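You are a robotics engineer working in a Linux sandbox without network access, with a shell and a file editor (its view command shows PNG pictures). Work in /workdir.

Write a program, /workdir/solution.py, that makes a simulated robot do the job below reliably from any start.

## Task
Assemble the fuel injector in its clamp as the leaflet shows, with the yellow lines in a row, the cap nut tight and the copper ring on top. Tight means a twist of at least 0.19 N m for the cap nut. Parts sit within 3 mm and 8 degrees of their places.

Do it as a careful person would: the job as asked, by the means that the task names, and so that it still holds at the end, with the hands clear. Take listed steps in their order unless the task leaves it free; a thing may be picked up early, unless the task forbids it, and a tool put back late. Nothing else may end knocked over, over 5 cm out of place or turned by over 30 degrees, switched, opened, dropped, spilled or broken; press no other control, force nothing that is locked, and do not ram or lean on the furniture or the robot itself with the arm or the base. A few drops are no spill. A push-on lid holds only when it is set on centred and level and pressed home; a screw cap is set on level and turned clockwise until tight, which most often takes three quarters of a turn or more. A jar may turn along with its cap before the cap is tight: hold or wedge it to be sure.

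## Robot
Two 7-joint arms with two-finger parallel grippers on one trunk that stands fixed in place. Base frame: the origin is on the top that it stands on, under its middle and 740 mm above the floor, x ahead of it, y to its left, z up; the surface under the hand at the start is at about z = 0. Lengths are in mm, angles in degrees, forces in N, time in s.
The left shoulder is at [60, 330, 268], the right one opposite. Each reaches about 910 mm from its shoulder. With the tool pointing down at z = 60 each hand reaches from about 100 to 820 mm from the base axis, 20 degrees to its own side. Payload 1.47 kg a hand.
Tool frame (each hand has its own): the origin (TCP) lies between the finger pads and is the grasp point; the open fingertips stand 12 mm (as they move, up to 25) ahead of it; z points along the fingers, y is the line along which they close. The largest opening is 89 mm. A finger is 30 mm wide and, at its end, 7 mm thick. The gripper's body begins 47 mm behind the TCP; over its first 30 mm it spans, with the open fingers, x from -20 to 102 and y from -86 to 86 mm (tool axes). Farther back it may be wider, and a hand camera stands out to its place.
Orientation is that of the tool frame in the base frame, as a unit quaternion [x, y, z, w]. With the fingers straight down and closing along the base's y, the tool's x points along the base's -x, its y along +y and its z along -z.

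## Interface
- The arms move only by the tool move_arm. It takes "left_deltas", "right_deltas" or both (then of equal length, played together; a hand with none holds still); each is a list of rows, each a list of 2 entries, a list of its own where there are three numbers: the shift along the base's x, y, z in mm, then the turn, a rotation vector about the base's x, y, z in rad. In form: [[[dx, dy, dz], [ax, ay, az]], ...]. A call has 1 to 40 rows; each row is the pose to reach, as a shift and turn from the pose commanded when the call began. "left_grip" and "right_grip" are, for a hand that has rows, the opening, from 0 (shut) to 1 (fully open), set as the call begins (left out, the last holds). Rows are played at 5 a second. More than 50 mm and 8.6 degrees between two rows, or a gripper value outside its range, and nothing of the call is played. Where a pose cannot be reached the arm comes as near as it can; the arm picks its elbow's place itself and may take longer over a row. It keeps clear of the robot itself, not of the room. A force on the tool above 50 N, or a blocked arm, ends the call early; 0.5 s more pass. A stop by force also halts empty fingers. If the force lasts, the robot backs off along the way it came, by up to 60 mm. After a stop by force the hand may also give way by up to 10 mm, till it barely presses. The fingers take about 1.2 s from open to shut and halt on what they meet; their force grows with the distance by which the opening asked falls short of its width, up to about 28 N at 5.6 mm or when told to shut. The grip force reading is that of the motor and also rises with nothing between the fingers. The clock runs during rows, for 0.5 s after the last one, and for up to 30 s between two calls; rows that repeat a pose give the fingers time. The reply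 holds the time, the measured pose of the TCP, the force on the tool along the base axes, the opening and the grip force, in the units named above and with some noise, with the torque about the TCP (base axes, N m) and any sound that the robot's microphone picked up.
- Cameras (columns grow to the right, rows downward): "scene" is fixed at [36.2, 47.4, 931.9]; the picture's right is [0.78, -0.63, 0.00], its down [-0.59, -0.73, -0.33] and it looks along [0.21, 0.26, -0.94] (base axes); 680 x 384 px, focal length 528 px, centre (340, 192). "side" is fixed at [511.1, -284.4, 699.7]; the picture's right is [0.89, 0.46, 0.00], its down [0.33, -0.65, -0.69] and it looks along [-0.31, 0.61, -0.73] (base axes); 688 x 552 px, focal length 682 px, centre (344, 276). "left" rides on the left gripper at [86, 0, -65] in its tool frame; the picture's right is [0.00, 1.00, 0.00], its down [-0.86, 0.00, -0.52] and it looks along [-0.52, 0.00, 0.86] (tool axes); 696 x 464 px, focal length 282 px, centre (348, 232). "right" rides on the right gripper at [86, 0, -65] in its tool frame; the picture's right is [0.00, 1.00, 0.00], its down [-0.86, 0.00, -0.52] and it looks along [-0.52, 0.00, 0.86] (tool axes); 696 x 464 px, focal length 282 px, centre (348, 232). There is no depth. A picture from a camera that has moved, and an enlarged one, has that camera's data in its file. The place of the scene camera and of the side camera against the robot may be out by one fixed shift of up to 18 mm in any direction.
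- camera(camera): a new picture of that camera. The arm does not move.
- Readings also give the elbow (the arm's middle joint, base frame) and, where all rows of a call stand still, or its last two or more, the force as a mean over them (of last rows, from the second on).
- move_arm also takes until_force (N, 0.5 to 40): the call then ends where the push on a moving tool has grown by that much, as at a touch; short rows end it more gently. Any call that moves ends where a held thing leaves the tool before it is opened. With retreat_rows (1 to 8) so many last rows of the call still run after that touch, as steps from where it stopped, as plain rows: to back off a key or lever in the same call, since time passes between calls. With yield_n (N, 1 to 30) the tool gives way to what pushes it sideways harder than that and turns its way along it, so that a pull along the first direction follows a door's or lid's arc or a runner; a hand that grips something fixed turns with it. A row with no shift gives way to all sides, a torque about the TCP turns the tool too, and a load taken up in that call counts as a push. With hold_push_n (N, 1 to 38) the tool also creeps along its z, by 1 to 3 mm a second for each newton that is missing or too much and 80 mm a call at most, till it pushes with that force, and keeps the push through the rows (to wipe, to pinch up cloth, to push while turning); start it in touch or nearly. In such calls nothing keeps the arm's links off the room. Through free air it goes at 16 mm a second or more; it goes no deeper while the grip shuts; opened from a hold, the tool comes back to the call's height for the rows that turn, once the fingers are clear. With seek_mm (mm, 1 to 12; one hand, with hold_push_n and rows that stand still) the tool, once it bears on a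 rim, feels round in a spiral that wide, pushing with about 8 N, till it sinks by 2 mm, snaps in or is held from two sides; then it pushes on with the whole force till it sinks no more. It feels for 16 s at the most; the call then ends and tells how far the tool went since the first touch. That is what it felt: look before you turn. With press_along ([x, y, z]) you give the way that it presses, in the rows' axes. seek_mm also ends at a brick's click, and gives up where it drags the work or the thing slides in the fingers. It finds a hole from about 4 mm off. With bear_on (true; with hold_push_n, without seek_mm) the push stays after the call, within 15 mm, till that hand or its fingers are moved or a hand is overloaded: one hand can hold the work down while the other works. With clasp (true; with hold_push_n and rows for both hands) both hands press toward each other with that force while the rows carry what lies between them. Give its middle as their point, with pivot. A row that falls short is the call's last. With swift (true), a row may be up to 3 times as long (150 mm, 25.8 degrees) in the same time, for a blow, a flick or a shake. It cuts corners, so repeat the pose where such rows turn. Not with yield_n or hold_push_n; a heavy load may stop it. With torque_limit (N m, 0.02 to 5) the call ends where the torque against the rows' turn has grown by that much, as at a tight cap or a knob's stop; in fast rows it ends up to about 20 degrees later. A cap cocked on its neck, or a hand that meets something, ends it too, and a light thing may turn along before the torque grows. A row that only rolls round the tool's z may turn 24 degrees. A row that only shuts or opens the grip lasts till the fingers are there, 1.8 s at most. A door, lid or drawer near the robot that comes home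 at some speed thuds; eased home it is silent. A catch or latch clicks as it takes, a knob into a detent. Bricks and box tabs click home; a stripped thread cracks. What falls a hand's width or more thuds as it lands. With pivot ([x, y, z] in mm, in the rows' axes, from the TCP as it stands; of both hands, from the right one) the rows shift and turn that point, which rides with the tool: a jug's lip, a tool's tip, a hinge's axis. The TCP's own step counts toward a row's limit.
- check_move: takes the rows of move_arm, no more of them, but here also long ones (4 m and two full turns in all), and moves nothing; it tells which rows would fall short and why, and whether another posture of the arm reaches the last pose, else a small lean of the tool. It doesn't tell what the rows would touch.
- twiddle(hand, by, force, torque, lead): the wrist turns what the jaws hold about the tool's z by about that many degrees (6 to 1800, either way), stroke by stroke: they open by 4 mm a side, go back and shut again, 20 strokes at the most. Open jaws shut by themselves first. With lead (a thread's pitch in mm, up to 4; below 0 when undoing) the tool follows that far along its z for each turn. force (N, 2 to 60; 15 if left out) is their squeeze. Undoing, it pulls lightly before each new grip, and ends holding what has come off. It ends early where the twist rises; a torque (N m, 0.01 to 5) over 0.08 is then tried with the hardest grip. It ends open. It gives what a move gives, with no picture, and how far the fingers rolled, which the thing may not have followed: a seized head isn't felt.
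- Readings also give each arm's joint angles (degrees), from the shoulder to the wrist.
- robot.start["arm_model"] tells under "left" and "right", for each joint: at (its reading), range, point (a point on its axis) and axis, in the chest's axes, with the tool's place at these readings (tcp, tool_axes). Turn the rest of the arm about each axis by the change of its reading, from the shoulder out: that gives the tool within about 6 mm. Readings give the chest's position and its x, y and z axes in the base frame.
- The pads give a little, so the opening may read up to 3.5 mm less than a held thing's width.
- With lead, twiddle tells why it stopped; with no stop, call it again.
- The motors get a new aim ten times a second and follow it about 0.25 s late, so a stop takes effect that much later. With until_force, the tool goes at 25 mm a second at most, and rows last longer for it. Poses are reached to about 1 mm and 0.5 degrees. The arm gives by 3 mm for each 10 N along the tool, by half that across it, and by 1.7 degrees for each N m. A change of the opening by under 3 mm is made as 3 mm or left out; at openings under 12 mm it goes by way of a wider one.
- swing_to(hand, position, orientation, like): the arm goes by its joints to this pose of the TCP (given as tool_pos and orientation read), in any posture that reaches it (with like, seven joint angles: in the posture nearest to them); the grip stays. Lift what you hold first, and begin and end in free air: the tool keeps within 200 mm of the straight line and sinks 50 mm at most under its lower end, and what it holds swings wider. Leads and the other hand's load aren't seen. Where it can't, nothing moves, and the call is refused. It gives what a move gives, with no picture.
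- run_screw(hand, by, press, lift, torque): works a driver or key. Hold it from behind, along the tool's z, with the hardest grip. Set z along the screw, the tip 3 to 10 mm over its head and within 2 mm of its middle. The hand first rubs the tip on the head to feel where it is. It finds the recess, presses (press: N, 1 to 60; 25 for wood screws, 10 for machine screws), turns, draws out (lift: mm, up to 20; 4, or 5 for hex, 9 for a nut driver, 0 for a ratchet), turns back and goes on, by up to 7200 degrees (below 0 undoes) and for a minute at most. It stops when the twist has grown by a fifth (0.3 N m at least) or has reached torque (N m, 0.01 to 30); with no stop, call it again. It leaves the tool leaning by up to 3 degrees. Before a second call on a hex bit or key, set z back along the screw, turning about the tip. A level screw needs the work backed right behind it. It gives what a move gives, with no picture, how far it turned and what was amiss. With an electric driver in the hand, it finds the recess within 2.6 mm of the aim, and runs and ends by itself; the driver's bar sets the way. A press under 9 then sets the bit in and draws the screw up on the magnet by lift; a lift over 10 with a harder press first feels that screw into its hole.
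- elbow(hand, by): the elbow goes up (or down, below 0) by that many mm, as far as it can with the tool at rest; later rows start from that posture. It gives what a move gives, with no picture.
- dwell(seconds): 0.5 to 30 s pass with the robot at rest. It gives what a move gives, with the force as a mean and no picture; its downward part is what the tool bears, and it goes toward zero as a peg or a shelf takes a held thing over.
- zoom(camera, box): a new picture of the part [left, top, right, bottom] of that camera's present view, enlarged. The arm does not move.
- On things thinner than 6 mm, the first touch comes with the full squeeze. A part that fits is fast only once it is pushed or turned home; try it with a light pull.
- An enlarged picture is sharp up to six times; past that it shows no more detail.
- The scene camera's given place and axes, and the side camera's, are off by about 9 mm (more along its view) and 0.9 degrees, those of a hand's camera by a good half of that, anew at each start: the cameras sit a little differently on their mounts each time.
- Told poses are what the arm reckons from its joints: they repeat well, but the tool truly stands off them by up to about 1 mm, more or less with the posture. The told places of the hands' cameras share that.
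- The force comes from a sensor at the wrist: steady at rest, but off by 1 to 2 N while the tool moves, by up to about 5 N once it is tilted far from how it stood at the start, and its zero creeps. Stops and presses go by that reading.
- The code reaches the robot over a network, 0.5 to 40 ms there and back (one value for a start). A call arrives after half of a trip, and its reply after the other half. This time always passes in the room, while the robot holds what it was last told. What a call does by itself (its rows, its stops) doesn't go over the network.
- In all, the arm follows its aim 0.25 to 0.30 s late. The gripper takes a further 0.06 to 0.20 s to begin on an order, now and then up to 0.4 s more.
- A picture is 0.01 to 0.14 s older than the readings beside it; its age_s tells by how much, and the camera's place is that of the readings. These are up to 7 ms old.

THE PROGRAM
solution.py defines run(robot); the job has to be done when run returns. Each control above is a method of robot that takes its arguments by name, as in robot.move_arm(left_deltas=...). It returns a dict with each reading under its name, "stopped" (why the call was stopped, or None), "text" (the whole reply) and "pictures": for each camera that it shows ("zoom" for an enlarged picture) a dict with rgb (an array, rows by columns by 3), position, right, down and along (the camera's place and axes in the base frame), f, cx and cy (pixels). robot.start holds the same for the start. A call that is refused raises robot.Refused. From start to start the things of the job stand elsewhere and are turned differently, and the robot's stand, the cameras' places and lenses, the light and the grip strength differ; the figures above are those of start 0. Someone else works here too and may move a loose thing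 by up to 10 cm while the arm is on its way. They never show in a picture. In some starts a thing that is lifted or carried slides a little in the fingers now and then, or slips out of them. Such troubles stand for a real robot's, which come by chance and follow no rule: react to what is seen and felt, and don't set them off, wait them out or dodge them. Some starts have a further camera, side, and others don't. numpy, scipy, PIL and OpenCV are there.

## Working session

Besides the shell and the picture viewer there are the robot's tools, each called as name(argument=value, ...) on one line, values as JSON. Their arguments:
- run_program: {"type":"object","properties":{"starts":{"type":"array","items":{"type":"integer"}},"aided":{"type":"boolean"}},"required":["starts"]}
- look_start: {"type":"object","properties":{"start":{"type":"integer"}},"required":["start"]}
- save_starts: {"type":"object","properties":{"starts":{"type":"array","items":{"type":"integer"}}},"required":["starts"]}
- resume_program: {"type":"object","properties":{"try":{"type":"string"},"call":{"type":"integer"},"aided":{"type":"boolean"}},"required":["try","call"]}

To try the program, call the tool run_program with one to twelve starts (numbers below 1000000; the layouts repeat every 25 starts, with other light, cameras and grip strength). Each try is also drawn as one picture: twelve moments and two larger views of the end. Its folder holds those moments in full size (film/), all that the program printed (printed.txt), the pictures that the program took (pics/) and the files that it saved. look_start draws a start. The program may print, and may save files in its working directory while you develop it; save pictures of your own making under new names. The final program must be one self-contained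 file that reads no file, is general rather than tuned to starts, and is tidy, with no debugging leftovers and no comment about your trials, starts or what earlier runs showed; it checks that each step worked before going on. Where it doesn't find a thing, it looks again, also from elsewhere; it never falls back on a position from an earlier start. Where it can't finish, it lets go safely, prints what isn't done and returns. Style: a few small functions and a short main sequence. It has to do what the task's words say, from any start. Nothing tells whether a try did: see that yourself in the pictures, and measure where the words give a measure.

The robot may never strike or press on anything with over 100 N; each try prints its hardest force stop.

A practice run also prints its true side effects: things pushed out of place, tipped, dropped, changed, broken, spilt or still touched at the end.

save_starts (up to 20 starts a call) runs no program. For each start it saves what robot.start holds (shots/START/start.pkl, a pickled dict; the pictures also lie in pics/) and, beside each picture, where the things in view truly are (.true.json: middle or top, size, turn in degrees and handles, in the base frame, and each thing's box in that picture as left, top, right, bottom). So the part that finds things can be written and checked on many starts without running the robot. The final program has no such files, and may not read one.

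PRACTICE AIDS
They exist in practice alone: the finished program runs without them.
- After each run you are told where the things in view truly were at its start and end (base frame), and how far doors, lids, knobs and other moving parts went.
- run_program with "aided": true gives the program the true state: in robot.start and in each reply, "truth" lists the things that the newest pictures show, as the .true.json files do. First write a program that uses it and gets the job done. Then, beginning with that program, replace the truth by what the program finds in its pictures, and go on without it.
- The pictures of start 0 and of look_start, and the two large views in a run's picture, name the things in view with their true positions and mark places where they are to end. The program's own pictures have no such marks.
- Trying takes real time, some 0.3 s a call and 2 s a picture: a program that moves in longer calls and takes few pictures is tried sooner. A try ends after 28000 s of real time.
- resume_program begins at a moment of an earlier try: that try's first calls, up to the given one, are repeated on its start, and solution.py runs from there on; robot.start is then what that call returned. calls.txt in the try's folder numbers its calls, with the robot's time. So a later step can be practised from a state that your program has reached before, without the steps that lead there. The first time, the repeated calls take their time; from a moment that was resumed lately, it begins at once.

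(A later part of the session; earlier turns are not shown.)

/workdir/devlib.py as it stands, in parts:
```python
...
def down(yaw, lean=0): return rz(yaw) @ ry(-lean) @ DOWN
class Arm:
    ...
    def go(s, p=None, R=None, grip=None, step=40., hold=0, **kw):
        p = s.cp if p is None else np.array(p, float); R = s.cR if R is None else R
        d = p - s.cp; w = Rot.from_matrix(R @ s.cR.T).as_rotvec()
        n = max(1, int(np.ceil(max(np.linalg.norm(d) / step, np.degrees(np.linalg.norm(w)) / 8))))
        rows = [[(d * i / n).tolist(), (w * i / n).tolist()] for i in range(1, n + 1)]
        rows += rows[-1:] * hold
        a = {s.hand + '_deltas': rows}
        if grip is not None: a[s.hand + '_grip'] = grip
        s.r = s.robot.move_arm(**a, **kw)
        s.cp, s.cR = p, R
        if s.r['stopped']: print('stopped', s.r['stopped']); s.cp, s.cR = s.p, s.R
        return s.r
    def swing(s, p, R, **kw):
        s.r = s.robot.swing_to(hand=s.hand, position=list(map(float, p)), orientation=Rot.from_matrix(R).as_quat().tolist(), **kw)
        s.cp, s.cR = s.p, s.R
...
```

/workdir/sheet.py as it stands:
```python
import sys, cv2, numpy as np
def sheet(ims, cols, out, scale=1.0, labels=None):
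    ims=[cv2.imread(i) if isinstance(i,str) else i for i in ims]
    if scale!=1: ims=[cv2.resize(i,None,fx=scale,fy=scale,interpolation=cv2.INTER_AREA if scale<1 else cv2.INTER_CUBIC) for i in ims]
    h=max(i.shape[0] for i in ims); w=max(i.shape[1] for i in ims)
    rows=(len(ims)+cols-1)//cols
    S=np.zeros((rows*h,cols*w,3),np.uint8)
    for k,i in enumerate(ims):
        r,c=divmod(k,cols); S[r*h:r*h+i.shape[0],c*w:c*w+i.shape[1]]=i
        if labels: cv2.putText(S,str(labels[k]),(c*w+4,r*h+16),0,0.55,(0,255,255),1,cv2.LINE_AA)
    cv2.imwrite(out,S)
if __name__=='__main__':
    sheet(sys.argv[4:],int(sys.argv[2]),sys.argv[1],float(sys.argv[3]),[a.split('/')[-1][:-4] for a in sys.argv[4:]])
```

```bash
cd /workdir; cat runs/005_start0/calls.txt | sed -n 10,40p | paste - - - -; python3 -c "
from sheet import *
import glob
f=sorted(glob.glob('runs/005_start0/pics/0*.png'))[4:]
print(f)
ims=[cv2.imread(x)[::-1,::-1] for x in f]
ims=[np.clip((i/255.)**0.7*255,0,255).astype(np.uint8) for i in ims]
sheet(ims,3,'v/a.png',0.9)
"
```

```text
10 18.0 s move_arm	11 18.0 s zoom	12 18.0 s zoom	13 21.0 s move_arm
14 21.0 s zoom	15 22.0 s move_arm	16 24.4 s move_arm	17 28.8 s move_arm
18 29.6 s move_arm	19 32.0 s move_arm	20 33.5 s move_arm	21 34.2 s move_arm
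22 36.4 s move_arm	23 37.7 s move_arm	24 38.5 s move_arm	25 40.9 s move_arm
26 42.0 s move_arm	27 42.7 s move_arm	28 45.1 s move_arm	29 46.5 s move_arm
30 47.2 s move_arm	31 49.6 s move_arm	32 51.5 s move_arm	33 52.3 s move_arm
34 54.9 s move_arm	35 61.0 s move_arm	36 61.7 s move_arm	37 62.5 s move_arm
38 63.7 s move_arm	39 63.7 s zoom	40 63.7 s zoom	
['runs/005_start0/pics/008_right.png', 'runs/005_start0/pics/009_zoom.png', 'runs/005_start0/pics/011_zoom.png', 'runs/005_start0/pics/014_zoom.png', 'runs/005_start0/pics/015_zoom.png', 'runs/005_start0/pics/017_zoom.png', 'runs/005_start0/pics/049_zoom.png', 'runs/005_start0/pics/050_zoom.png', 'runs/005_start0/pics/051_zoom.png', 'runs/005_start0/pics/052_zoom.png', 'runs/005_start0/pics/055_left.png', 'runs/005_start0/pics/058_right.png']
```

View /workdir/v/a.png

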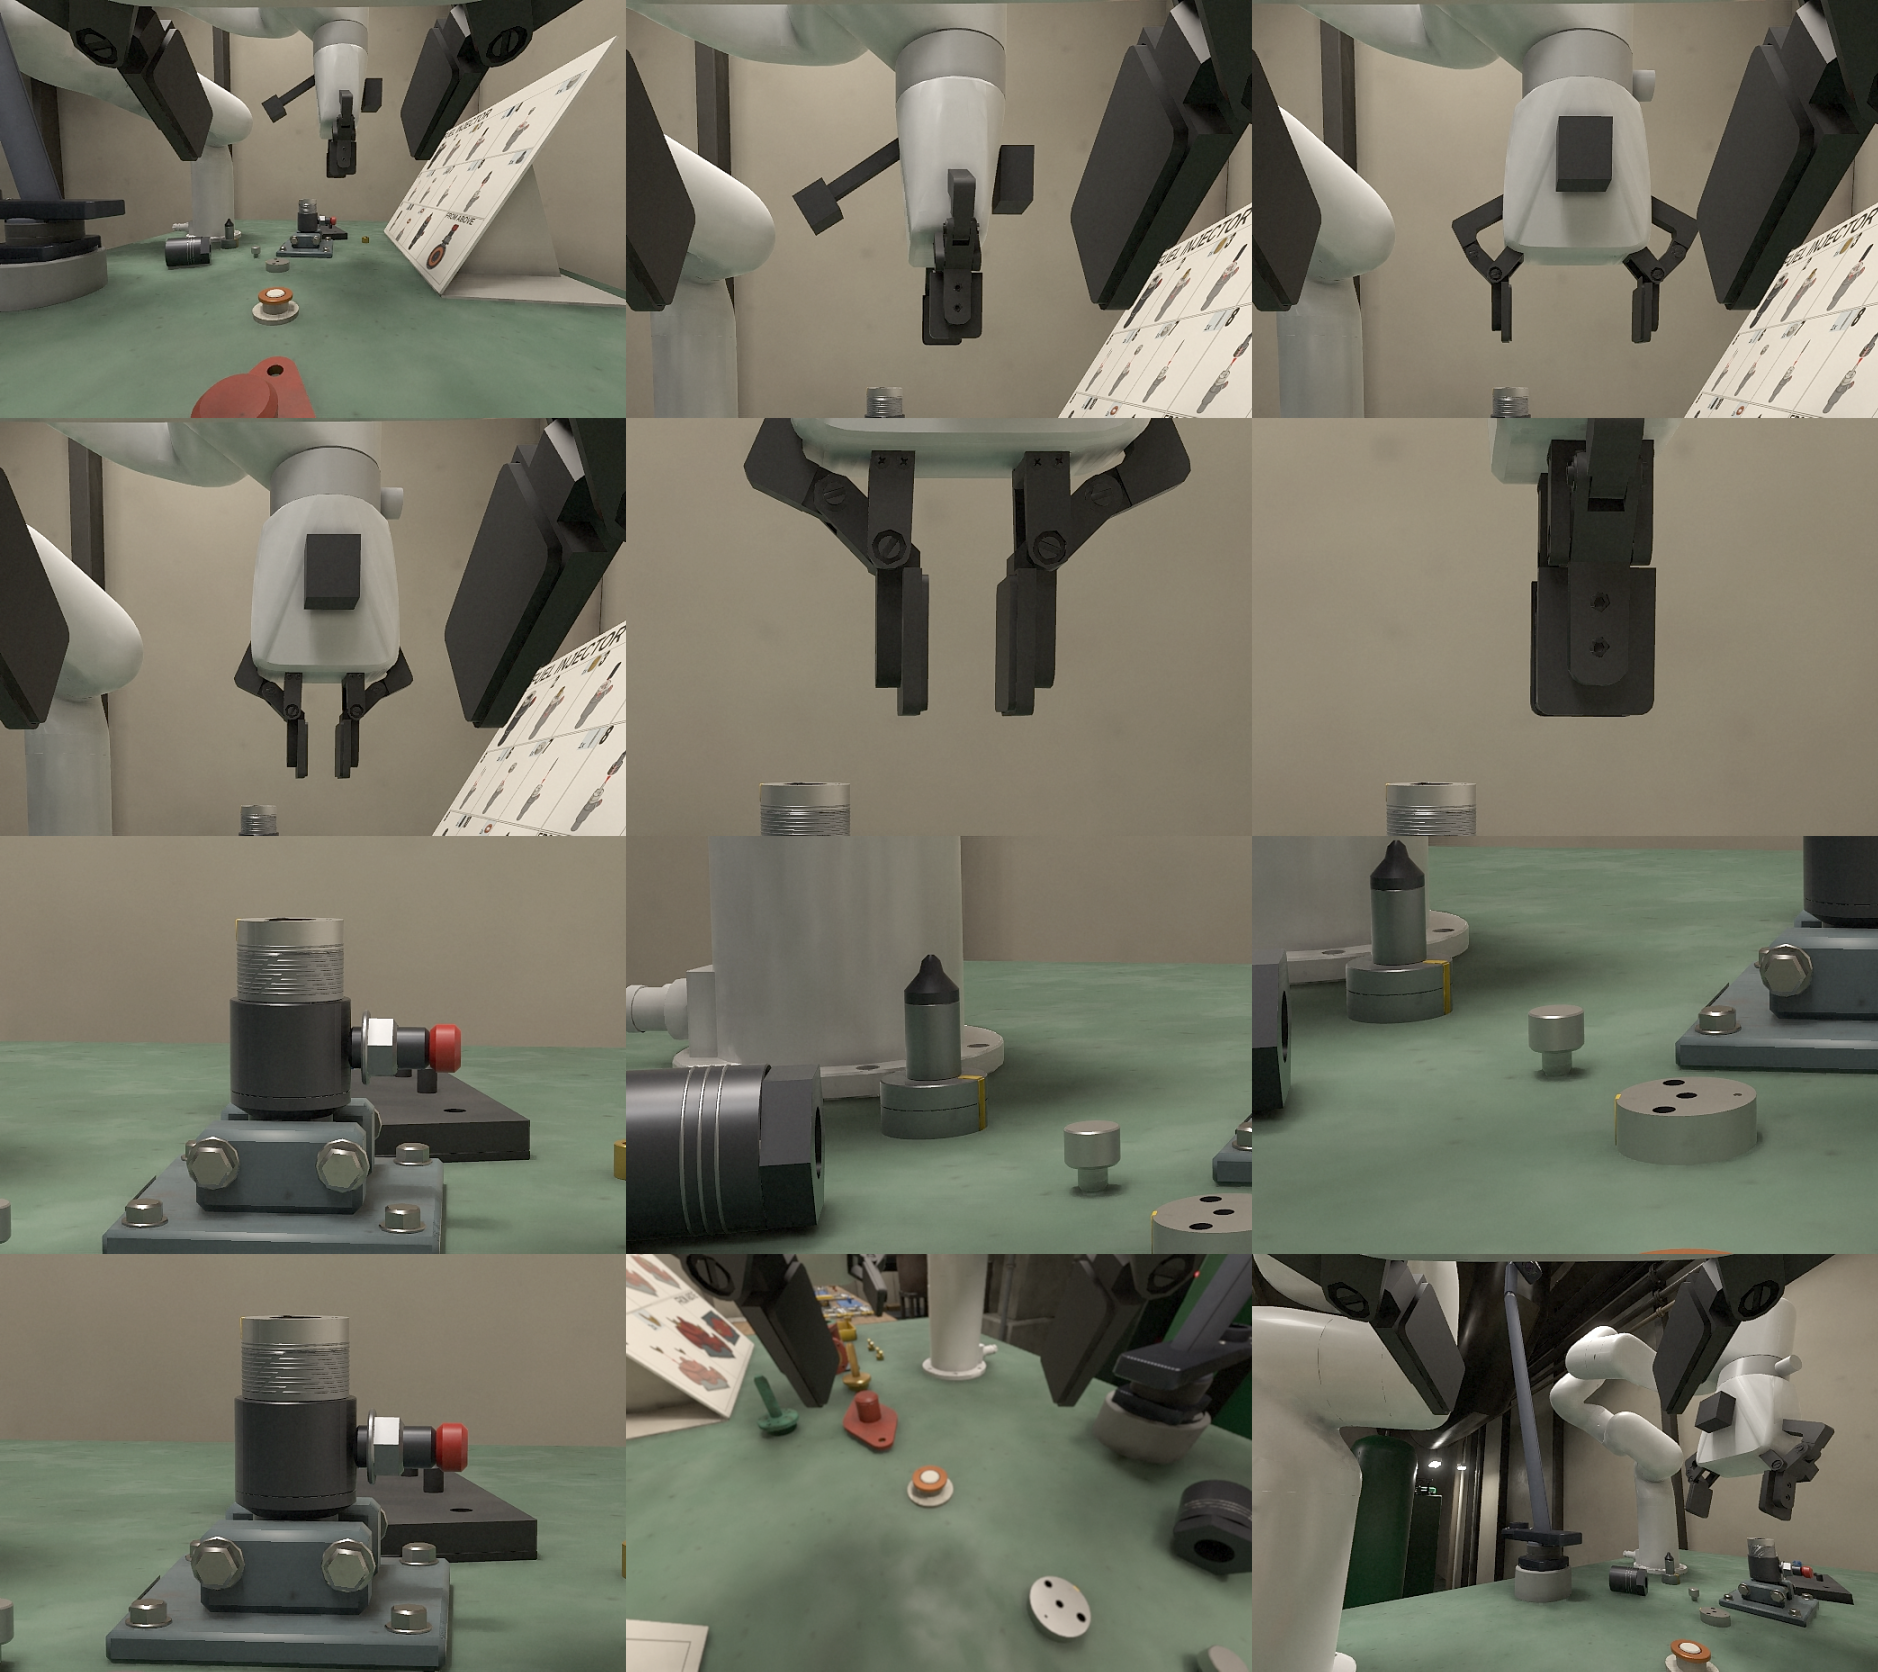

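```bash
cd /workdir; cat > t.py <<'EOF'
def short(r):
    return ' | '.join(l for l in r['text'].split('\n') if not l.startswith(('right','chest','left_ori','left_joint','left_elb','left joints','left_torq')))
def run(robot):
    L = Arm(robot, 'left'); Rr = Arm(robot, 'right')
    Rr.go([250,-250,365])
    L.go([300,485,300]); L.go([330,100,300], down(0)); L.go([350,20,150])
    for g in (0,0.4,0.75):
        print(short(L.go([350,20,40],grip=g,hold=6)))
        print(short(L.go([350,20,5],step=1,until_force=4)))
        print(short(L.go([350,20,40])))
EOF
cat devlib.py t.py | sed "s/print('stopped', s.r\['stopped'\]); //" > solution.py
```

```text
(no output)
```

run_program(starts=[0])

```text
start 0: the program ran to its end; ended at 40 s after 13 calls; force stops 0; side effects: none; picture: runs/006_start0/film.png
truly, at the start (base frame, mm): spacer sleeve middle [420.0, 277.0, 7.0], turned -21.0 degrees; spring middle [311.0, 501.0, 16.0], turned -36.0 degrees; thrust piece middle [203.0, 150.0, 10.0], turned -31.0 degrees; dowel pin middle [293.0, 373.0, 19.0], turned -80.0 degrees; dowel pin middle [301.0, 323.0, 19.0], turned -80.0 degrees; stop disc middle [250.0, 86.0, 6.0], turned -87.0 degrees; nozzle needle middle [285.0, 422.0, 31.0], turned -80.0 degrees; nozzle middle [130.0, 230.0, 30.0], turned 79.0 degrees; copper ring middle [268.0, -50.0, 18.0], turned -79.0 degrees; cap nut middle [108.0, 109.0, 22.0], turned 108.0 degrees; parts holder middle [321.0, 377.0, 14.0], turned -80.0 degrees; ring peg middle [268.0, -50.0, 11.0], turned -79.0 degrees; injector leaflet middle [564.0, 182.0, 133.0], turned -97.0 degrees; valve bonnet middle [276.0, -201.0, 23.0], turned -95.0 degrees; corroded disc middle [383.0, -251.0, 37.0], turned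 -95.0 degrees
truly, at the end (base frame, mm): spacer sleeve middle [420.0, 277.0, 7.0], turned -21.0 degrees; spring middle [311.0, 501.0, 16.0], turned -36.0 degrees; thrust piece middle [203.0, 150.0, 10.0], turned -31.0 degrees; dowel pin middle [293.0, 373.0, 19.0], turned -80.0 degrees; dowel pin middle [301.0, 323.0, 19.0], turned -80.0 degrees; stop disc middle [250.0, 86.0, 6.0], turned -87.0 degrees; nozzle needle middle [285.0, 422.0, 31.0], turned -80.0 degrees; nozzle middle [130.0, 230.0, 30.0], turned 79.0 degrees; copper ring middle [268.0, -50.0, 18.0], turned -79.0 degrees; cap nut middle [108.0, 109.0, 22.0], turned 108.0 degrees; ring peg middle [268.0, -50.0, 11.0], turned -79.0 degrees; injector leaflet middle [564.0, 182.0, 133.0], turned -97.0 degrees; valve bonnet middle [276.0, -201.0, 23.0], turned -95.0 degrees; corroded disc middle [383.0, -251.0, 37.0], turned -95.0 degrees; parts holder middle [321.0, 377.0, 14.0], turned -80.0 degrees; new disc middle [255.0, -335.0, 37.0], turned -95.0 degrees
t: 9.6 | left_tool_pos: [340.1, 59.0, 112.3] | left_contact_force: [0.2, 0.0, -0.2] | left_mean force: [0.27, -0.04, -0.5] | left_gripper_width: 0.0 | left_grasp_force: 22.5
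t: 17.1 | left_tool_pos: [340.6, 58.8, 77.7] | left_contact_force: [0.3, 0.2, -0.1] | left_gripper_width: 0.0 | left_grasp_force: 22.6
t: 17.9 | left_tool_pos: [340.4, 59.6, 113.1] | left_contact_force: [-0.1, 0.3, -0.3] | left_gripper_width: 0.0 | left_grasp_force: 22.9
t: 20.5 | left_tool_pos: [340.3, 59.4, 112.6] | left_contact_force: [-0.2, 0.5, -0.1] | left_mean force: [-0.25, 0.45, -0.18] | left_gripper_width: 36.0 | left_grasp_force: 0.0
t: 28.1 | left_tool_pos: [340.8, 58.8, 77.7] | left_contact_force: [-0.1, 0.2, -0.1] | left_gripper_width: 36.0 | left_grasp_force: 0.0
t: 28.8 | left_tool_pos: [340.8, 59.2, 112.9] | left_contact_force: [0.2, 0.1, -0.2] | left_gripper_width: 36.0 | left_grasp_force: 0.1
t: 31.4 | left_tool_pos: [340.1, 58.5, 112.6] | left_contact_force: [0.1, 0.2, -0.4] | left_mean force: [0.06, 0.07, -0.42] | left_gripper_width: 66.8 | left_grasp_force: 0.0
t: 39.0 | left_tool_pos: [340.2, 58.7, 77.5] | left_contact_force: [-0.1, 0.1, 0.0] | left_gripper_width: 66.8 | left_grasp_force: 0.0
t: 39.7 | left_tool_pos: [340.3, 59.2, 112.8] | left_contact_force: [-0.1, 0.2, -0.1] | left_gripper_width: 66.8 | left_grasp_force: 0.1
```

```bash
cd /workdir
cat > kin.py <<'EOF'
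class Chain:
    def __init__(s, start, hand):
        m = start['arm_model'][hand]; c = np.array(start['chest position'])
        s.at = np.radians(m['at']); s.lim = np.radians(m['range'])
        s.point = np.array(m['point']) + c; s.axis = np.array(m['axis']); s.axis /= np.linalg.norm(s.axis, axis=1)[:, None]
        s.tcp = np.array(m['tcp']) + c; s.axes = np.array(m['tool_axes']).T
    def fk(s, q):
        R, t = np.eye(3), np.zeros(3); P, A = [], []
        for p, a, Rj in zip(s.point, s.axis, Rot.from_rotvec(s.axis * (q - s.at)[:, None]).as_matrix()):
            P.append(R @ p + t); A.append(R @ a)
            t = t + R @ (p - Rj @ p); R = R @ Rj
        return R @ s.tcp + t, R @ s.axes, np.array(P), np.array(A)
    def ik(s, p, R, q, rest=None):
        q = q.copy()
        for i in range(100):
            t, Rt, P, A = s.fk(q)
            e = np.r_[(p - t) / 200, Rot.from_matrix(R @ Rt.T).as_rotvec()]
            J = np.vstack([np.cross(A, t - P).T / 200, A.T])
            Ji = J.T @ np.linalg.inv(J @ J.T + 1e-4 * np.eye(6))
            pull = np.zeros(7); pull[2] = -q[2]
            dq = Ji @ e + (np.eye(7) - Ji @ J) @ pull * (0.5 if i < 60 else 0)
            q = np.clip(q + dq * min(1, .3 / (np.abs(dq).max() + 1e-9)), s.lim[:, 0] + .03, s.lim[:, 1] - .03)
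            if np.abs(dq).max() < 1e-3: break
        return q, np.linalg.norm(e) < 0.005
EOF
cat > k1.py <<'EOF'
exec(open('devlib.py').read()); exec(open('kin.py').read())
d=pickle.load(open('shots/0/start.pkl','rb')); C=Chain(d,'left')
np.set_printoptions(precision=0,suppress=True,linewidth=200)
print(C.fk(np.radians([8.1, -76.1, 20.2, 175.3, 31.9, 83.0, 53.9]))[0], [184.7, 205.5, 156.9])
print(C.fk(np.radians([0,0,0,170,0,0,0])))
for z in (25,130,220):
  for r in (100,130,160,190,220,300,450,600):
    q,ok=C.ik(np.array([60+r,330,z]),down(180),np.radians([0,-20,0,150,0,40,0]))
    q2,ok2=C.ik(np.array([60+r,330,z]),down(180),np.radians([0,-20,0,150,170,-40,170]))
    print(z,r,ok,np.degrees(q),C.fk(q)[2][5],ok2,np.degrees(q2))
EOF
python3 k1.py
cat > t.py <<'EOF'
def run(robot):
    L = Arm(robot, 'left'); C=Chain(robot.start,'left')
    q,ok=C.ik(np.array([330,330,330]),down(180),np.radians([0,-20,0,150,0,40,0]))
    L.swing([330,330,330],down(180),like=np.degrees(q).tolist())
    print(L.r['t'],np.degrees(q).round(),L.g('joint angles'),L.p)
    for z in (25,130,220):
        for yaw in (180,90,270):
            w=[0,0,np.radians(yaw-180)]
            rows=[[[0,0,z-330],w]]+[[[r-270,0,z-330],w] for r in range(220,80,-10)]
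            r=robot.check_move(left_deltas=rows)
            print(z,yaw,r['text'][:700])
    print(r.keys())
EOF
cat devlib.py kin.py t.py > solution.py
```

```text
[185. 206. 157.] [184.7, 205.5, 156.9]
(array([366., 330.,   7.]), array([[ 1., -0.,  0.],
       [-0., -1.,  0.],
       [ 0., -0., -1.]]), array([[ 60., 330., 268.],
       [ 60., 330., 268.],
       [ 60., 330., 561.],
       [113., 330., 561.],
       [248., 330., 237.],
       [248., 330., 237.],
       [340., 330., 155.]]), array([[ 0.,  0., -1.],
       [ 0.,  1.,  0.],
       [-0.,  0., -1.],
       [ 0.,  1.,  0.],
       [-0.,  0.,  1.],
       [-0.,  1.,  0.],
       [-0., -0.,  1.]]))
25 100 False [  -0. -114.   -0.  179.   -0.  115.   -0.] [ 49. 330. 411.] False [ -3. -13.   2. 172. 173. -21. 173.]
25 130 False [  -0. -114.   -0.  179.   -0.  104.   -0.] [ 49. 330. 411.] False [ -3.  -7.   3. 167. 173. -21. 173.]
25 160 False [ -0. -77.  -0. 179.  -0.  61.  -0.] [137. 330. 389.] False [ -4.  -2.   4. 161. 173. -21. 173.]
25 190 False [ -0. -33.  -0. 179.  -0.  27.  -0.] [199. 330. 300.] False [  4.   2.  -4. 155. 173. -23. 173.]
25 220 True [ -0. -21.  -0. 179.  -0.  22.  -0.] [204. 330. 272.] False [  2.   7.  -2. 149. 173. -24. 173.]
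25 300 True [ -0.  -4.  -0. 164.   0.  21.  -0.] [284. 330. 272.] False [  0.  18.  -0. 132. 173. -30. 173.]
25 450 True [ -0.  17.  -0. 133.   0.  29.  -0.] [434. 330. 272.] False [ -0.  40.   1.  94. 173. -46. 173.]
25 600 True [-0. 40. -0. 95.  0. 45. -0.] [584. 330. 272.] False [ -6.  84.  49.  21. 131. -83. 173.]
130 100 False [  -0. -109.   -0.  179.   -0.  103.   -0.] [ 63. 330. 411.] False [ -3. -38.   2. 166. 173. -51. 173.]
130 130 False [ -0. -90.  -0. 179.  -0.  87.  -0.] [107. 330. 403.] False [ -3. -29.   2. 161. 173. -48. 173.]
130 160 False [ -0. -74.  -0. 179.  -0.  73.  -0.] [144. 330. 384.] False [ -3. -22.   2. 156. 173. -46. 173.]
130 190 True [ -0. -60.  -0. 176.  -0.  63.  -0.] [174. 330. 377.] False [ -3. -16.   2. 151. 173. -45. 173.]
130 220 True [ -0. -48.  -0. 172.  -0.  56.  -0.] [204. 330. 377.] False [ -3. -10.   3. 145. 173. -45. 173.]
130 300 True [ -0. -25.  -0. 159.  -0.  47.  -0.] [284. 330. 377.] False [  2.   5.  -2. 129. 173. -47. 173.]
130 450 True [ -0.   4.  -0. 130.   0.  46.  -0.] [434. 330. 377.] False [ -1.  31.   1.  91. 173. -59. 173.]
130 600 True [-0. 30. -0. 92.  0. 58. -0.] [584. 330. 377.] False [ -1.  75.  10.  16. 170. -90. 173.]
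220 100 True [ -0. -91.  -0. 168.  -0. 102.  -0.] [ 84. 330. 467.] False [ -4. -45.   2. 155. 173. -70. 173.]
220 130 True [ -0. -81.  -0. 167.  -0.  94.  -0.] [114. 330. 467.] False [ -4. -38.   2. 151. 173. -67. 173.]
220 160 True [ -0. -72.  -0. 165.  -0.  87.  -0.] [144. 330. 467.] False [ -4. -31.   2. 146. 173. -65. 173.]
220 190 True [ -0. -63.  -0. 163.  -0.  80.  -0.] [174. 330. 467.] False [ -3. -24.   2. 141. 173. -63. 173.]
220 220 True [ -0. -54.  -0. 159.  -0.  75.  -0.] [204. 330. 467.] False [ -4. -18.   3. 136. 173. -62. 173.]
220 300 True [ -0. -34.  -0. 149.  -0.  65.  -0.] [284. 330. 467.] False [ -1.  -2.   1. 121. 173. -62. 173.]
220 450 True [ -0.  -3.  -0. 122.  -0.  61.  -0.] [434. 330. 467.] False [ -1.  27.   2.  82. 173. -71. 173.]
220 600 True [-0. 26. -0. 84.  0. 70. -0.] [584. 330. 467.] False [ -1.  70.  21.  13. 159. -93. 172.]
```

run_program(starts=[0])

```text
start 0: the program ran to its end; ended at 4 s after 10 calls; force stops 0; side effects: none; picture: runs/007_start0/film.png
truly, at the start (base frame, mm): spacer sleeve middle [420.0, 277.0, 7.0], turned -21.0 degrees; spring middle [311.0, 501.0, 16.0], turned -36.0 degrees; thrust piece middle [203.0, 150.0, 10.0], turned -31.0 degrees; dowel pin middle [293.0, 373.0, 19.0], turned -80.0 degrees; dowel pin middle [301.0, 323.0, 19.0], turned -80.0 degrees; stop disc middle [250.0, 86.0, 6.0], turned -87.0 degrees; nozzle needle middle [285.0, 422.0, 31.0], turned -80.0 degrees; nozzle middle [130.0, 230.0, 30.0], turned 79.0 degrees; copper ring middle [268.0, -50.0, 18.0], turned -79.0 degrees; cap nut middle [108.0, 109.0, 22.0], turned 108.0 degrees; parts holder middle [321.0, 377.0, 14.0], turned -80.0 degrees; ring peg middle [268.0, -50.0, 11.0], turned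 -79.0 degrees; injector leaflet middle [564.0, 182.0, 133.0], turned -97.0 degrees; valve bonnet middle [276.0, -201.0, 23.0], turned -95.0 degrees; corroded disc middle [383.0, -251.0, 37.0], turned -95.0 degrees
truly, at the end (base frame, mm): spacer sleeve middle [420.0, 277.0, 7.0], turned -21.0 degrees; spring middle [311.0, 501.0, 16.0], turned -36.0 degrees; thrust piece middle [203.0, 150.0, 10.0], turned -31.0 degrees; dowel pin middle [293.0, 373.0, 19.0], turned -80.0 degrees; dowel pin middle [301.0, 323.0, 19.0], turned -80.0 degrees; stop disc middle [250.0, 86.0, 6.0], turned -87.0 degrees; nozzle needle middle [285.0, 422.0, 31.0], turned -80.0 degrees; nozzle middle [130.0, 230.0, 30.0], turned 79.0 degrees; copper ring middle [268.0, -50.0, 18.0], turned -79.0 degrees; cap nut middle [108.0, 109.0, 22.0], turned 108.0 degrees; parts holder middle [321.0, 377.0, 14.0], turned -80.0 degrees; injector leaflet middle [564.0, 182.0, 133.0], turned -97.0 degrees; ring peg middle [268.0, -50.0, 11.0], turned -79.0 degrees; valve bonnet middle [276.0, -201.0, 23.0], turned -95.0 degrees; corroded disc middle [383.0, -251.0, 37.0], turned -95.0 degrees
3.6 [ -0. -41.  -0. 135.  -0.  86.  -0.] [-0.9, -41.3, 0.6, 135.3, 0.3, 85.9, -0.3] [329.9 330.5 329.7]
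25 180 left hand would fall short: row 7, 8, 9, 10, 11, 12, 13, 14, 15 (row 7: joint 4 at its end (1 is at the shoulder); short by 10.0 mm and 0.0 degrees; no clear posture reaches the last pose from here; it does with the tool turned by [0.0, 30.0, 0.0] degrees about the base axes)
25 90 left hand would fall short: row 7, 8, 9, 10, 11, 12, 13, 14, 15 (row 7: joint 4 at its end (1 is at the shoulder); short by 10.0 mm and 0.0 degrees; no clear posture reaches the last pose from here)
25 270 left hand would fall short: row 7, 8, 9, 10, 11, 12, 13, 14, 15 (row 7: joint 4 at its end (1 is at the shoulder); short by 10.0 mm and 0.0 degrees; no clear posture reaches the last pose from here)
130 180 left hand would fall short: row 12, 13, 14, 15 (row 12: the arm would meet the robot's body; short by 10.0 mm and 0.0 degrees; no clear posture reaches the last pose from here; it does with the tool turned by [-21.0, 21.0, 0.0] degrees about the base axes)
130 90 left hand would fall short: row 9, 10, 11, 12, 13, 14, 15 (row 9: the arm would meet the robot's body; short by 8.0 mm and 0.0 degrees; no clear posture reaches the last pose from here)
130 270 left hand would fall short: row 9, 10, 11, 12, 13, 14, 15 (row 9: the arm would meet the robot's body; short by 6.0 mm and 0.0 degrees; no clear posture reaches the last pose from here)
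220 180 left hand would fall short: row 13, 14, 15 (row 13: the arm would meet the robot's body; short by 6.0 mm and 0.0 degrees; no clear posture reaches the last pose from here; it does with the tool turned by [0.0, 15.0, 0.0] degrees about the base axes)
220 90 left hand would fall short: row 9, 10, 11, 12, 13, 14, 15 (row 9: the arm would meet the robot's body; short by 10.0 mm and 0.0 degrees; no clear posture reaches the last pose from here)
220 270 left hand would fall short: row 10, 11, 12, 13, 14, 15 (row 10: the arm would meet the robot's body; short by 10.0 mm and 0.0 degrees; no clear posture reaches the last pose from here)
dict_keys(['stopped', 'text', 'left hand would fall short', 'pictures'])
```

```bash
cd /workdir; cat $(ls -d runs/* | tail -1)/printed.txt | head -c 3500
```

```text
3.6 [ -0. -41.  -0. 135.  -0.  86.  -0.] [-0.9, -41.3, 0.6, 135.3, 0.3, 85.9, -0.3] [329.9 330.5 329.7]
25 180 left hand would fall short: row 7, 8, 9, 10, 11, 12, 13, 14, 15 (row 7: joint 4 at its end (1 is at the shoulder); short by 10.0 mm and 0.0 degrees; no clear posture reaches the last pose from here; it does with the tool turned by [0.0, 30.0, 0.0] degrees about the base axes)
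25 90 left hand would fall short: row 7, 8, 9, 10, 11, 12, 13, 14, 15 (row 7: joint 4 at its end (1 is at the shoulder); short by 10.0 mm and 0.0 degrees; no clear posture reaches the last pose from here)
25 270 left hand would fall short: row 7, 8, 9, 10, 11, 12, 13, 14, 15 (row 7: joint 4 at its end (1 is at the shoulder); short by 10.0 mm and 0.0 degrees; no clear posture reaches the last pose from here)
130 180 left hand would fall short: row 12, 13, 14, 15 (row 12: the arm would meet the robot's body; short by 10.0 mm and 0.0 degrees; no clear posture reaches the last pose from here; it does with the tool turned by [-21.0, 21.0, 0.0] degrees about the base axes)
130 90 left hand would fall short: row 9, 10, 11, 12, 13, 14, 15 (row 9: the arm would meet the robot's body; short by 8.0 mm and 0.0 degrees; no clear posture reaches the last pose from here)
130 270 left hand would fall short: row 9, 10, 11, 12, 13, 14, 15 (row 9: the arm would meet the robot's body; short by 6.0 mm and 0.0 degrees; no clear posture reaches the last pose from here)
220 180 left hand would fall short: row 13, 14, 15 (row 13: the arm would meet the robot's body; short by 6.0 mm and 0.0 degrees; no clear posture reaches the last pose from here; it does with the tool turned by [0.0, 15.0, 0.0] degrees about the base axes)
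220 90 left hand would fall short: row 9, 10, 11, 12, 13, 14, 15 (row 9: the arm would meet the robot's body; short by 10.0 mm and 0.0 degrees; no clear posture reaches the last pose from here)
220 270 left hand would fall short: row 10, 11, 12, 13, 14, 15 (row 10: the arm would meet the robot's body; short by 10.0 mm and 0.0 degrees; no clear posture reaches the last pose from here)
dict_keys(['stopped', 'text', 'left hand would fall short', 'pictures'])
```

```bash
cd /workdir
cat > k2.py <<'EOF'
import pickle, numpy as np, cv2
from sheet import sheet
def rect(p,z=0,s=3.):
    X,Y=np.meshgrid(np.arange(900,-300,-s),np.arange(1100,-400,-s),indexing='ij')
    P=np.stack([X,Y,np.full_like(X,z)],-1)-p['position']
    d=P@p['along']; u=p['cx']+p['f']*(P@p['right'])/d; v=p['cy']+p['f']*(P@p['down'])/d
    u[d<=0]=-10
    return cv2.remap(p['rgb'],u.astype('f4'),v.astype('f4'),cv2.INTER_LINEAR)
ims=[]
for s in range(25):
    d=pickle.load(open(f'shots/{s}/start.pkl','rb'))
    R=[rect(p).astype(float) for p in d['pictures'].values()]
    g=np.array([(r[...,1]-np.maximum(r[...,0],r[...,2]))/(r[...,1]+10)-(r.sum(-1)==0) for r in R])
    green=(cv2.blur(g.max(0),(5,5))>0.06)
    ys=1100-3*np.nonzero(green[200:260].mean(0)>.4)[0].min(); xs=900-3*np.nonzero(green[:,130:400].mean(1)>.15)[0]
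    print(s,d['left_tool_pos'],np.round(d['left_orientation'],2),d['right_tool_pos'],round(d['pictures']['left']['f']),d['pictures']['left']['rgb'].shape[:2],'edge y',ys,'x',xs.max(),xs.min(), d['chest position'][2], d['arm_model']['left']['point'][0][:2])
    im=np.take_along_axis(np.array(R),g.argmax(0)[None,...,None],0)[0]
    ims.append(im[...,::-1].astype(np.uint8))
sheet([ims[i] for i in (0,5,9,16,13,21)],3,'v/a.png',1,[0,5,9,16,13,21])
EOF
python3 k2.py
```

```text
0 [339.3, 485.3, 354.1] [0. 1. 0. 0.] [319.1, 28.8, 365.1] 282 (464, 696) edge y 707 x 717 -240 268.2 [60.0, 330.0]
1 [68.6, 730.2, 368.7] [0. 1. 0. 0.] [462.9, 1.4, 374.8] 282 (464, 696) edge y 818 x 711 -234 268.0 [60.0, 330.0]
2 [359.3, 559.2, 338.8] [0. 1. 0. 0.] [385.7, 66.1, 351.2] 282 (464, 696) edge y 698 x 732 -297 268.1 [60.0, 330.0]
3 [68.6, 730.3, 395.2] [0. 1. 0. 0.] [462.2, 25.2, 307.0] 282 (464, 696) edge y 878 x 651 -297 267.8 [60.0, 330.0]
4 [347.0, 520.4, 394.7] [0. 1. 0. 0.] [319.1, 27.5, 372.0] 282 (464, 696) edge y 674 x 765 -96 267.9 [60.0, 330.0]
5 [68.7, 730.4, 326.8] [0. 1. 0. 0.] [462.4, 17.9, 345.4] 282 (464, 696) edge y 926 x 591 -288 268.0 [60.0, 330.0]
6 [399.1, 501.5, 309.9] [0. 1. 0. 0.] [319.7, 25.5, 364.7] 282 (464, 696) edge y 626 x 741 -249 268.0 [60.0, 330.0]
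7 [68.3, 730.4, 351.2] [0. 1. 0. 0.] [317.7, 42.3, 380.5] 282 (464, 696) edge y 866 x 735 -216 268.0 [60.0, 330.0]
8 [68.6, 731.1, 344.4] [ 0.  1.  0. -0.] [433.5, -330.7, 344.0] 282 (464, 696) edge y 785 x 729 -297 268.0 [60.0, 330.0]
9 [66.0, 623.6, 382.7] [ 0.  1. -0.  0.] [389.5, 38.2, 348.8] 282 (464, 696) edge y 725 x 696 -150 268.2 [60.0, 330.0]
10 [68.3, 730.6, 369.2] [0. 1. 0. 0.] [390.3, 31.6, 327.6] 282 (464, 696) edge y 842 x 681 -297 268.1 [60.0, 330.0]
11 [353.2, 548.0, 364.0] [ 0.  1. -0. -0.] [389.3, 48.0, 311.0] 282 (464, 696) edge y 776 x 819 -246 267.8 [60.0, 330.0]
12 [376.0, 519.2, 340.9] [-0.  1.  0.  0.] [462.4, 1.1, 334.7] 282 (464, 696) edge y 677 x 705 -87 268.0 [60.0, 330.0]
13 [388.0, 423.9, 301.2] [0. 1. 0. 0.] [316.0, 49.9, 385.6] 282 (464, 696) edge y 521 x 831 -45 267.9 [60.0, 330.0]
14 [338.2, 414.0, 341.0] [ 0.  1.  0. -0.] [384.8, 70.1, 327.6] 282 (464, 696) edge y 776 x 786 -78 268.0 [60.0, 330.0]
15 [405.9, 427.1, 290.5] [0. 1. 0. 0.] [390.0, 30.9, 295.9] 282 (464, 696) edge y 593 x 795 -57 268.0 [60.0, 330.0]
16 [405.6, 474.5, 368.2] [-0.  1.  0. -0.] [462.9, 6.8, 333.6] 282 (464, 696) edge y 554 x 864 36 268.1 [60.0, 330.0]
17 [375.6, 519.7, 329.7] [-0.  1.  0.  0.] [386.6, 60.8, 341.7] 282 (464, 696) edge y 728 x 765 -81 268.2 [60.0, 330.0]
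18 [68.2, 730.4, 362.8] [0. 1. 0. 0.] [462.8, 9.9, 351.3] 282 (464, 696) edge y 836 x 711 -111 268.0 [60.0, 330.0]
19 [68.7, 730.5, 304.5] [0. 1. 0. 0.] [385.5, 67.4, 328.7] 282 (464, 696) edge y 809 x 675 -129 267.9 [60.0, 330.0]
20 [68.3, 730.3, 394.2] [0. 1. 0. 0.] [390.6, 29.0, 304.6] 282 (464, 696) edge y 812 x 720 -81 268.1 [60.0, 330.0]
21 [68.5, 730.6, 285.2] [0. 1. 0. 0.] [386.1, 66.8, 340.7] 282 (464, 696) edge y 821 x 696 -147 267.9 [60.0, 330.0]
22 [68.3, 730.4, 363.1] [0. 1. 0. 0.] [317.3, 43.7, 376.1] 282 (464, 696) edge y 767 x 720 -78 268.0 [60.0, 330.0]
23 [68.1, 730.7, 350.8] [0. 1. 0. 0.] [493.2, 31.3, 306.0] 282 (464, 696) edge y 788 x 729 -171 267.9 [60.0, 330.0]
24 [67.9, 730.5, 354.4] [0. 1. 0. 0.] [385.4, 69.0, 337.5] 282 (464, 696) edge y 809 x 726 -147 268.1 [60.0, 330.0]
```

View /workdir/v/a.png

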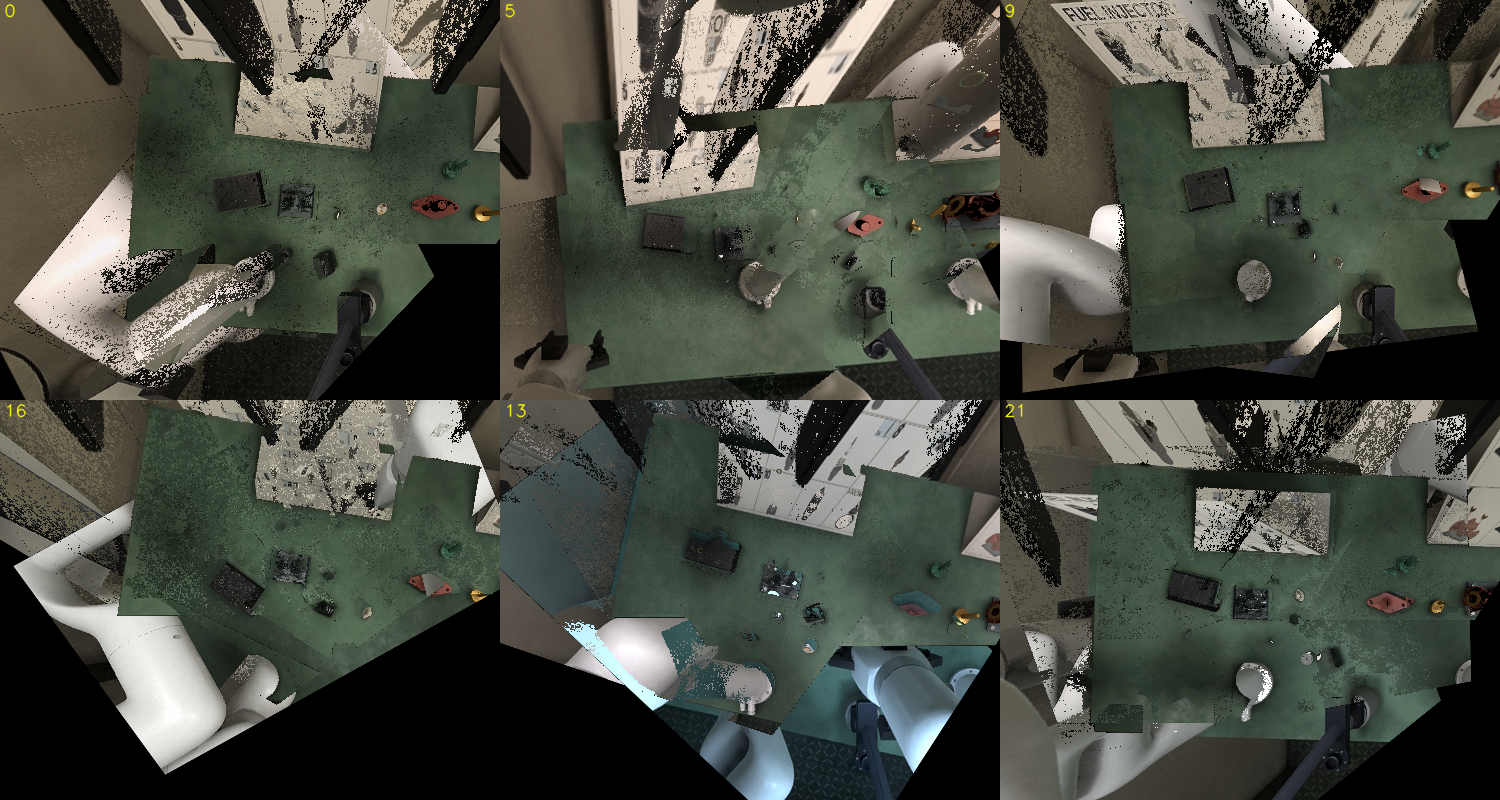

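```bash
cd /workdir
cat > t.py <<'EOF'
def polar(base, az, r, z): return np.array([base[0]+r*np.cos(np.radians(az)), base[1]+r*np.sin(np.radians(az)), z])
def run(robot):
    L = Arm(robot, 'left'); C=Chain(robot.start,'left'); Rr=Arm(robot,'right'); CR=Chain(robot.start,'right')
    p=polar(CR.point[0],-20,280,420); q,ok=CR.ik(p,down(160),np.radians([-20,-20,0,150,0,40,0]))
    Rr.swing(p,down(160),like=np.degrees(q).tolist())
    pics=[]
    for az,r,z,lean in ((65,260,330,-20),(30,300,330,-20),(-5,300,330,-20),(-40,300,330,-20),(-75,280,330,-20),(-45,450,330,-20)):
        p=polar(C.point[0],az,r,z); R=down(az+180,lean)
        q,ok=C.ik(p,R,np.radians([-az,-20,0,150,0,40,0]))
        L.swing(p,R,like=np.degrees(q).tolist())
        pics.append(robot.camera(camera='left')['pictures']['left'])
    pickle.dump(pics,open('survey.pkl','wb'))
    L.swing([330,200,250],down(150))
    t=L.p.copy()
    out=[]
    for d in [0.2]*4+[-0.2]*4+[0,0,0]:
        L.go(L.cp+[d,0,0]); out.append((L.cp-t)[0].round(1)); out.append((L.p-t).round(1).tolist())
    print(*out)
EOF
cat devlib.py kin.py t.py > solution.py
```

```text
(no output)
```

run_program(starts=[5,13])

```text
start 5: the program ran to its end; ended at 25 s after 25 calls; force stops 0; side effects: none; picture: runs/008_start5/film.png
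truly, at the start (base frame, mm): spacer sleeve middle [75.0, 696.0, 7.0], turned -85.0 degrees; spring middle [57.0, 435.0, 16.0], turned 147.0 degrees; thrust piece middle [258.0, 457.0, 10.0], turned 166.0 degrees; dowel pin middle [177.0, 601.0, 19.0], turned -97.0 degrees; dowel pin middle [171.0, 551.0, 19.0], turned -97.0 degrees; stop disc middle [333.0, 237.0, 6.0], turned -160.0 degrees; nozzle needle middle [183.0, 650.0, 31.0], turned -97.0 degrees; nozzle middle [155.0, 279.0, 30.0], turned -86.0 degrees; copper ring middle [247.0, 199.0, 18.0], turned -104.0 degrees; cap nut middle [123.0, 43.0, 22.0], turned 48.0 degrees; corroded disc middle [339.0, -35.0, 37.0], turned -85.0 degrees; parts holder middle [205.0, 597.0, 14.0], turned -97.0 degrees; valve bonnet middle [226.0, -4.0, 23.0], turned -85.0 degrees; valve leaflet middle [523.0, -291.0, 133.0], turned -85.0 degrees; new disc middle [227.0, -139.0, 37.0], turned -85.0 degrees; ring peg middle [247.0, 199.0, 11.0], turned -104.0 degrees
truly, at the end (base frame, mm): spacer sleeve middle [75.0, 696.0, 7.0], turned -85.0 degrees; spring middle [57.0, 435.0, 16.0], turned 147.0 degrees; thrust piece middle [258.0, 457.0, 10.0], turned 166.0 degrees; dowel pin middle [177.0, 601.0, 19.0], turned -97.0 degrees; dowel pin middle [171.0, 551.0, 19.0], turned -97.0 degrees; stop disc middle [333.0, 237.0, 6.0], turned -160.0 degrees; nozzle needle middle [183.0, 650.0, 31.0], turned -97.0 degrees; nozzle middle [155.0, 279.0, 30.0], turned -86.0 degrees; copper ring middle [247.0, 199.0, 18.0], turned -104.0 degrees; cap nut middle [123.0, 43.0, 22.0], turned 48.0 degrees; ring peg middle [247.0, 199.0, 11.0], turned -104.0 degrees; valve bonnet middle [226.0, -4.0, 23.0], turned -85.0 degrees; corroded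 disc middle [339.0, -35.0, 37.0], turned -85.0 degrees; injector leaflet middle [403.0, 534.0, 133.0], turned -82.0 degrees; valve leaflet middle [523.0, -291.0, 133.0], turned -85.0 degrees; new disc middle [227.0, -139.0, 37.0], turned -85.0 degrees
0.2 [0.0, 0.7, -0.2] 0.4 [-0.1, 0.7, -0.2] 0.6 [-0.1, 0.7, -0.2] 0.8 [1.1, 1.2, 0.1] 0.6 [1.0, 1.2, 0.1] 0.4 [1.0, 1.2, 0.1] 0.2 [0.1, 0.9, -0.2] 0.0 [0.2, 1.0, -0.2] 0.0 [0.2, 1.0, -0.2] 0.0 [0.2, 1.0, -0.2] 0.0 [0.2, 1.0, -0.2]

start 13: the program ran to its end; ended at 24 s after 25 calls; force stops 0; side effects: none; picture: runs/008_start13/film.png
truly, at the start (base frame, mm): spacer sleeve middle [474.0, 467.0, 23.0], turned 30.0 degrees; spring middle [501.0, 422.0, 16.0], turned -168.0 degrees; thrust piece middle [373.0, 132.0, 10.0], turned -76.0 degrees; dowel pin middle [417.0, 465.0, 19.0], turned -106.0 degrees; dowel pin middle [403.0, 417.0, 19.0], turned -106.0 degrees; stop disc middle [254.0, 259.0, 6.0], turned 176.0 degrees; nozzle needle middle [431.0, 513.0, 31.0], turned -106.0 degrees; nozzle middle [190.0, 332.0, 30.0], turned 77.0 degrees; copper ring middle [172.0, 161.0, 18.0], turned -66.0 degrees; cap nut middle [254.0, 147.0, 22.0], turned 17.0 degrees; parts holder middle [444.0, 457.0, 14.0], turned -106.0 degrees; injector leaflet middle [621.0, 224.0, 133.0], turned -103.0 degrees; ring peg middle [172.0, 161.0, 11.0], turned -66.0 degrees; valve bonnet middle [280.0, -152.0, 23.0], turned -103.0 degrees
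truly, at the end (base frame, mm): spacer sleeve middle [474.0, 467.0, 23.0], turned 30.0 degrees; spring middle [501.0, 422.0, 16.0], turned -168.0 degrees; thrust piece middle [373.0, 132.0, 10.0], turned -76.0 degrees; dowel pin middle [417.0, 465.0, 19.0], turned -106.0 degrees; dowel pin middle [403.0, 417.0, 19.0], turned -106.0 degrees; stop disc middle [254.0, 259.0, 6.0], turned 176.0 degrees; nozzle needle middle [431.0, 513.0, 31.0], turned -106.0 degrees; nozzle middle [190.0, 332.0, 30.0], turned 77.0 degrees; copper ring middle [172.0, 161.0, 18.0], turned -66.0 degrees; cap nut middle [254.0, 147.0, 22.0], turned 17.0 degrees; ring peg middle [172.0, 161.0, 11.0], turned -66.0 degrees; injector leaflet middle [621.0, 224.0, 133.0], turned -103.0 degrees; parts holder middle [444.0, 457.0, 14.0], turned -106.0 degrees; valve leaflet middle [478.0, -515.0, 133.0], turned -103.0 degrees; valve bonnet middle [280.0, -152.0, 23.0], turned -103.0 degrees; new disc middle [240.0, -282.0, 37.0], turned -103.0 degrees
0.2 [0.1, -0.4, 0.5] 0.4 [0.2, -0.4, 0.5] 0.6 [0.2, -0.4, 0.5] 0.8 [1.7, -0.4, 0.3] 0.6 [1.6, -0.5, 0.3] 0.4 [1.6, -0.5, 0.3] 0.2 [0.1, -0.5, 0.3] 0.0 [0.2, -0.4, 0.3] 0.0 [0.2, -0.4, 0.3] 0.0 [0.2, -0.4, 0.3] 0.0 [0.2, -0.4, 0.3]
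```

```bash
cd /workdir; ls runs/008_start5; python3 -c "
from sheet import *
import glob
f=sorted(glob.glob('runs/008_start5/pics/0*left.png'))[1:]
sheet(f,3,'v/a.png',0.85)
"
cat > t.py <<'EOF'
def polar(base, az, r, z): return np.array([base[0]+r*np.cos(np.radians(az)), base[1]+r*np.sin(np.radians(az)), z])
def run(robot):
    L = Arm(robot, 'left'); C=Chain(robot.start,'left'); Rr=Arm(robot,'right'); CR=Chain(robot.start,'right')
    p=polar(CR.point[0],-20,280,420); q,ok=CR.ik(p,down(160),np.radians([-20,-20,0,150,0,40,0]))
    Rr.swing(p,down(160),like=np.degrees(q).tolist())
    p=np.array([300,300,200.]);R=down(170);q,ok=C.ik(p,R,np.radians([0,-20,0,150,0,40,0]))
    L.swing(p,R,like=np.degrees(q).tolist()); L.cp=p; L.cR=R
    log=[]
    def rec(tag): log.append((tag,L.cp.copy(),L.p,Rot.from_matrix(L.R@L.cR.T).as_rotvec(degrees=True),L.g('joint angles')))
    rec('s')
    for ax in range(3):
        for d in [0.25]*14+[-0.25]*14:
            L.go(L.cp+np.eye(3)[ax]*d); rec('xyz'[ax])
    for d in [-2]*10+[20]+[-5]*4+[20,-20,20,-20]:
        L.go(L.cp+[0,0,d]); rec('v')
    for i in range(8):
        L.go(L.cp+[0.25,0,10]); L.go(L.cp+[0,0,-10]); rec('d')
    for i in range(3):
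        L.r=robot.dwell(seconds=1); rec('w')
    pickle.dump(log,open('log.pkl','wb'))
EOF
cat devlib.py kin.py t.py > solution.py
```

```text
calls.txt
film
film.png
pics
printed.txt
solution.py
survey.pkl
```

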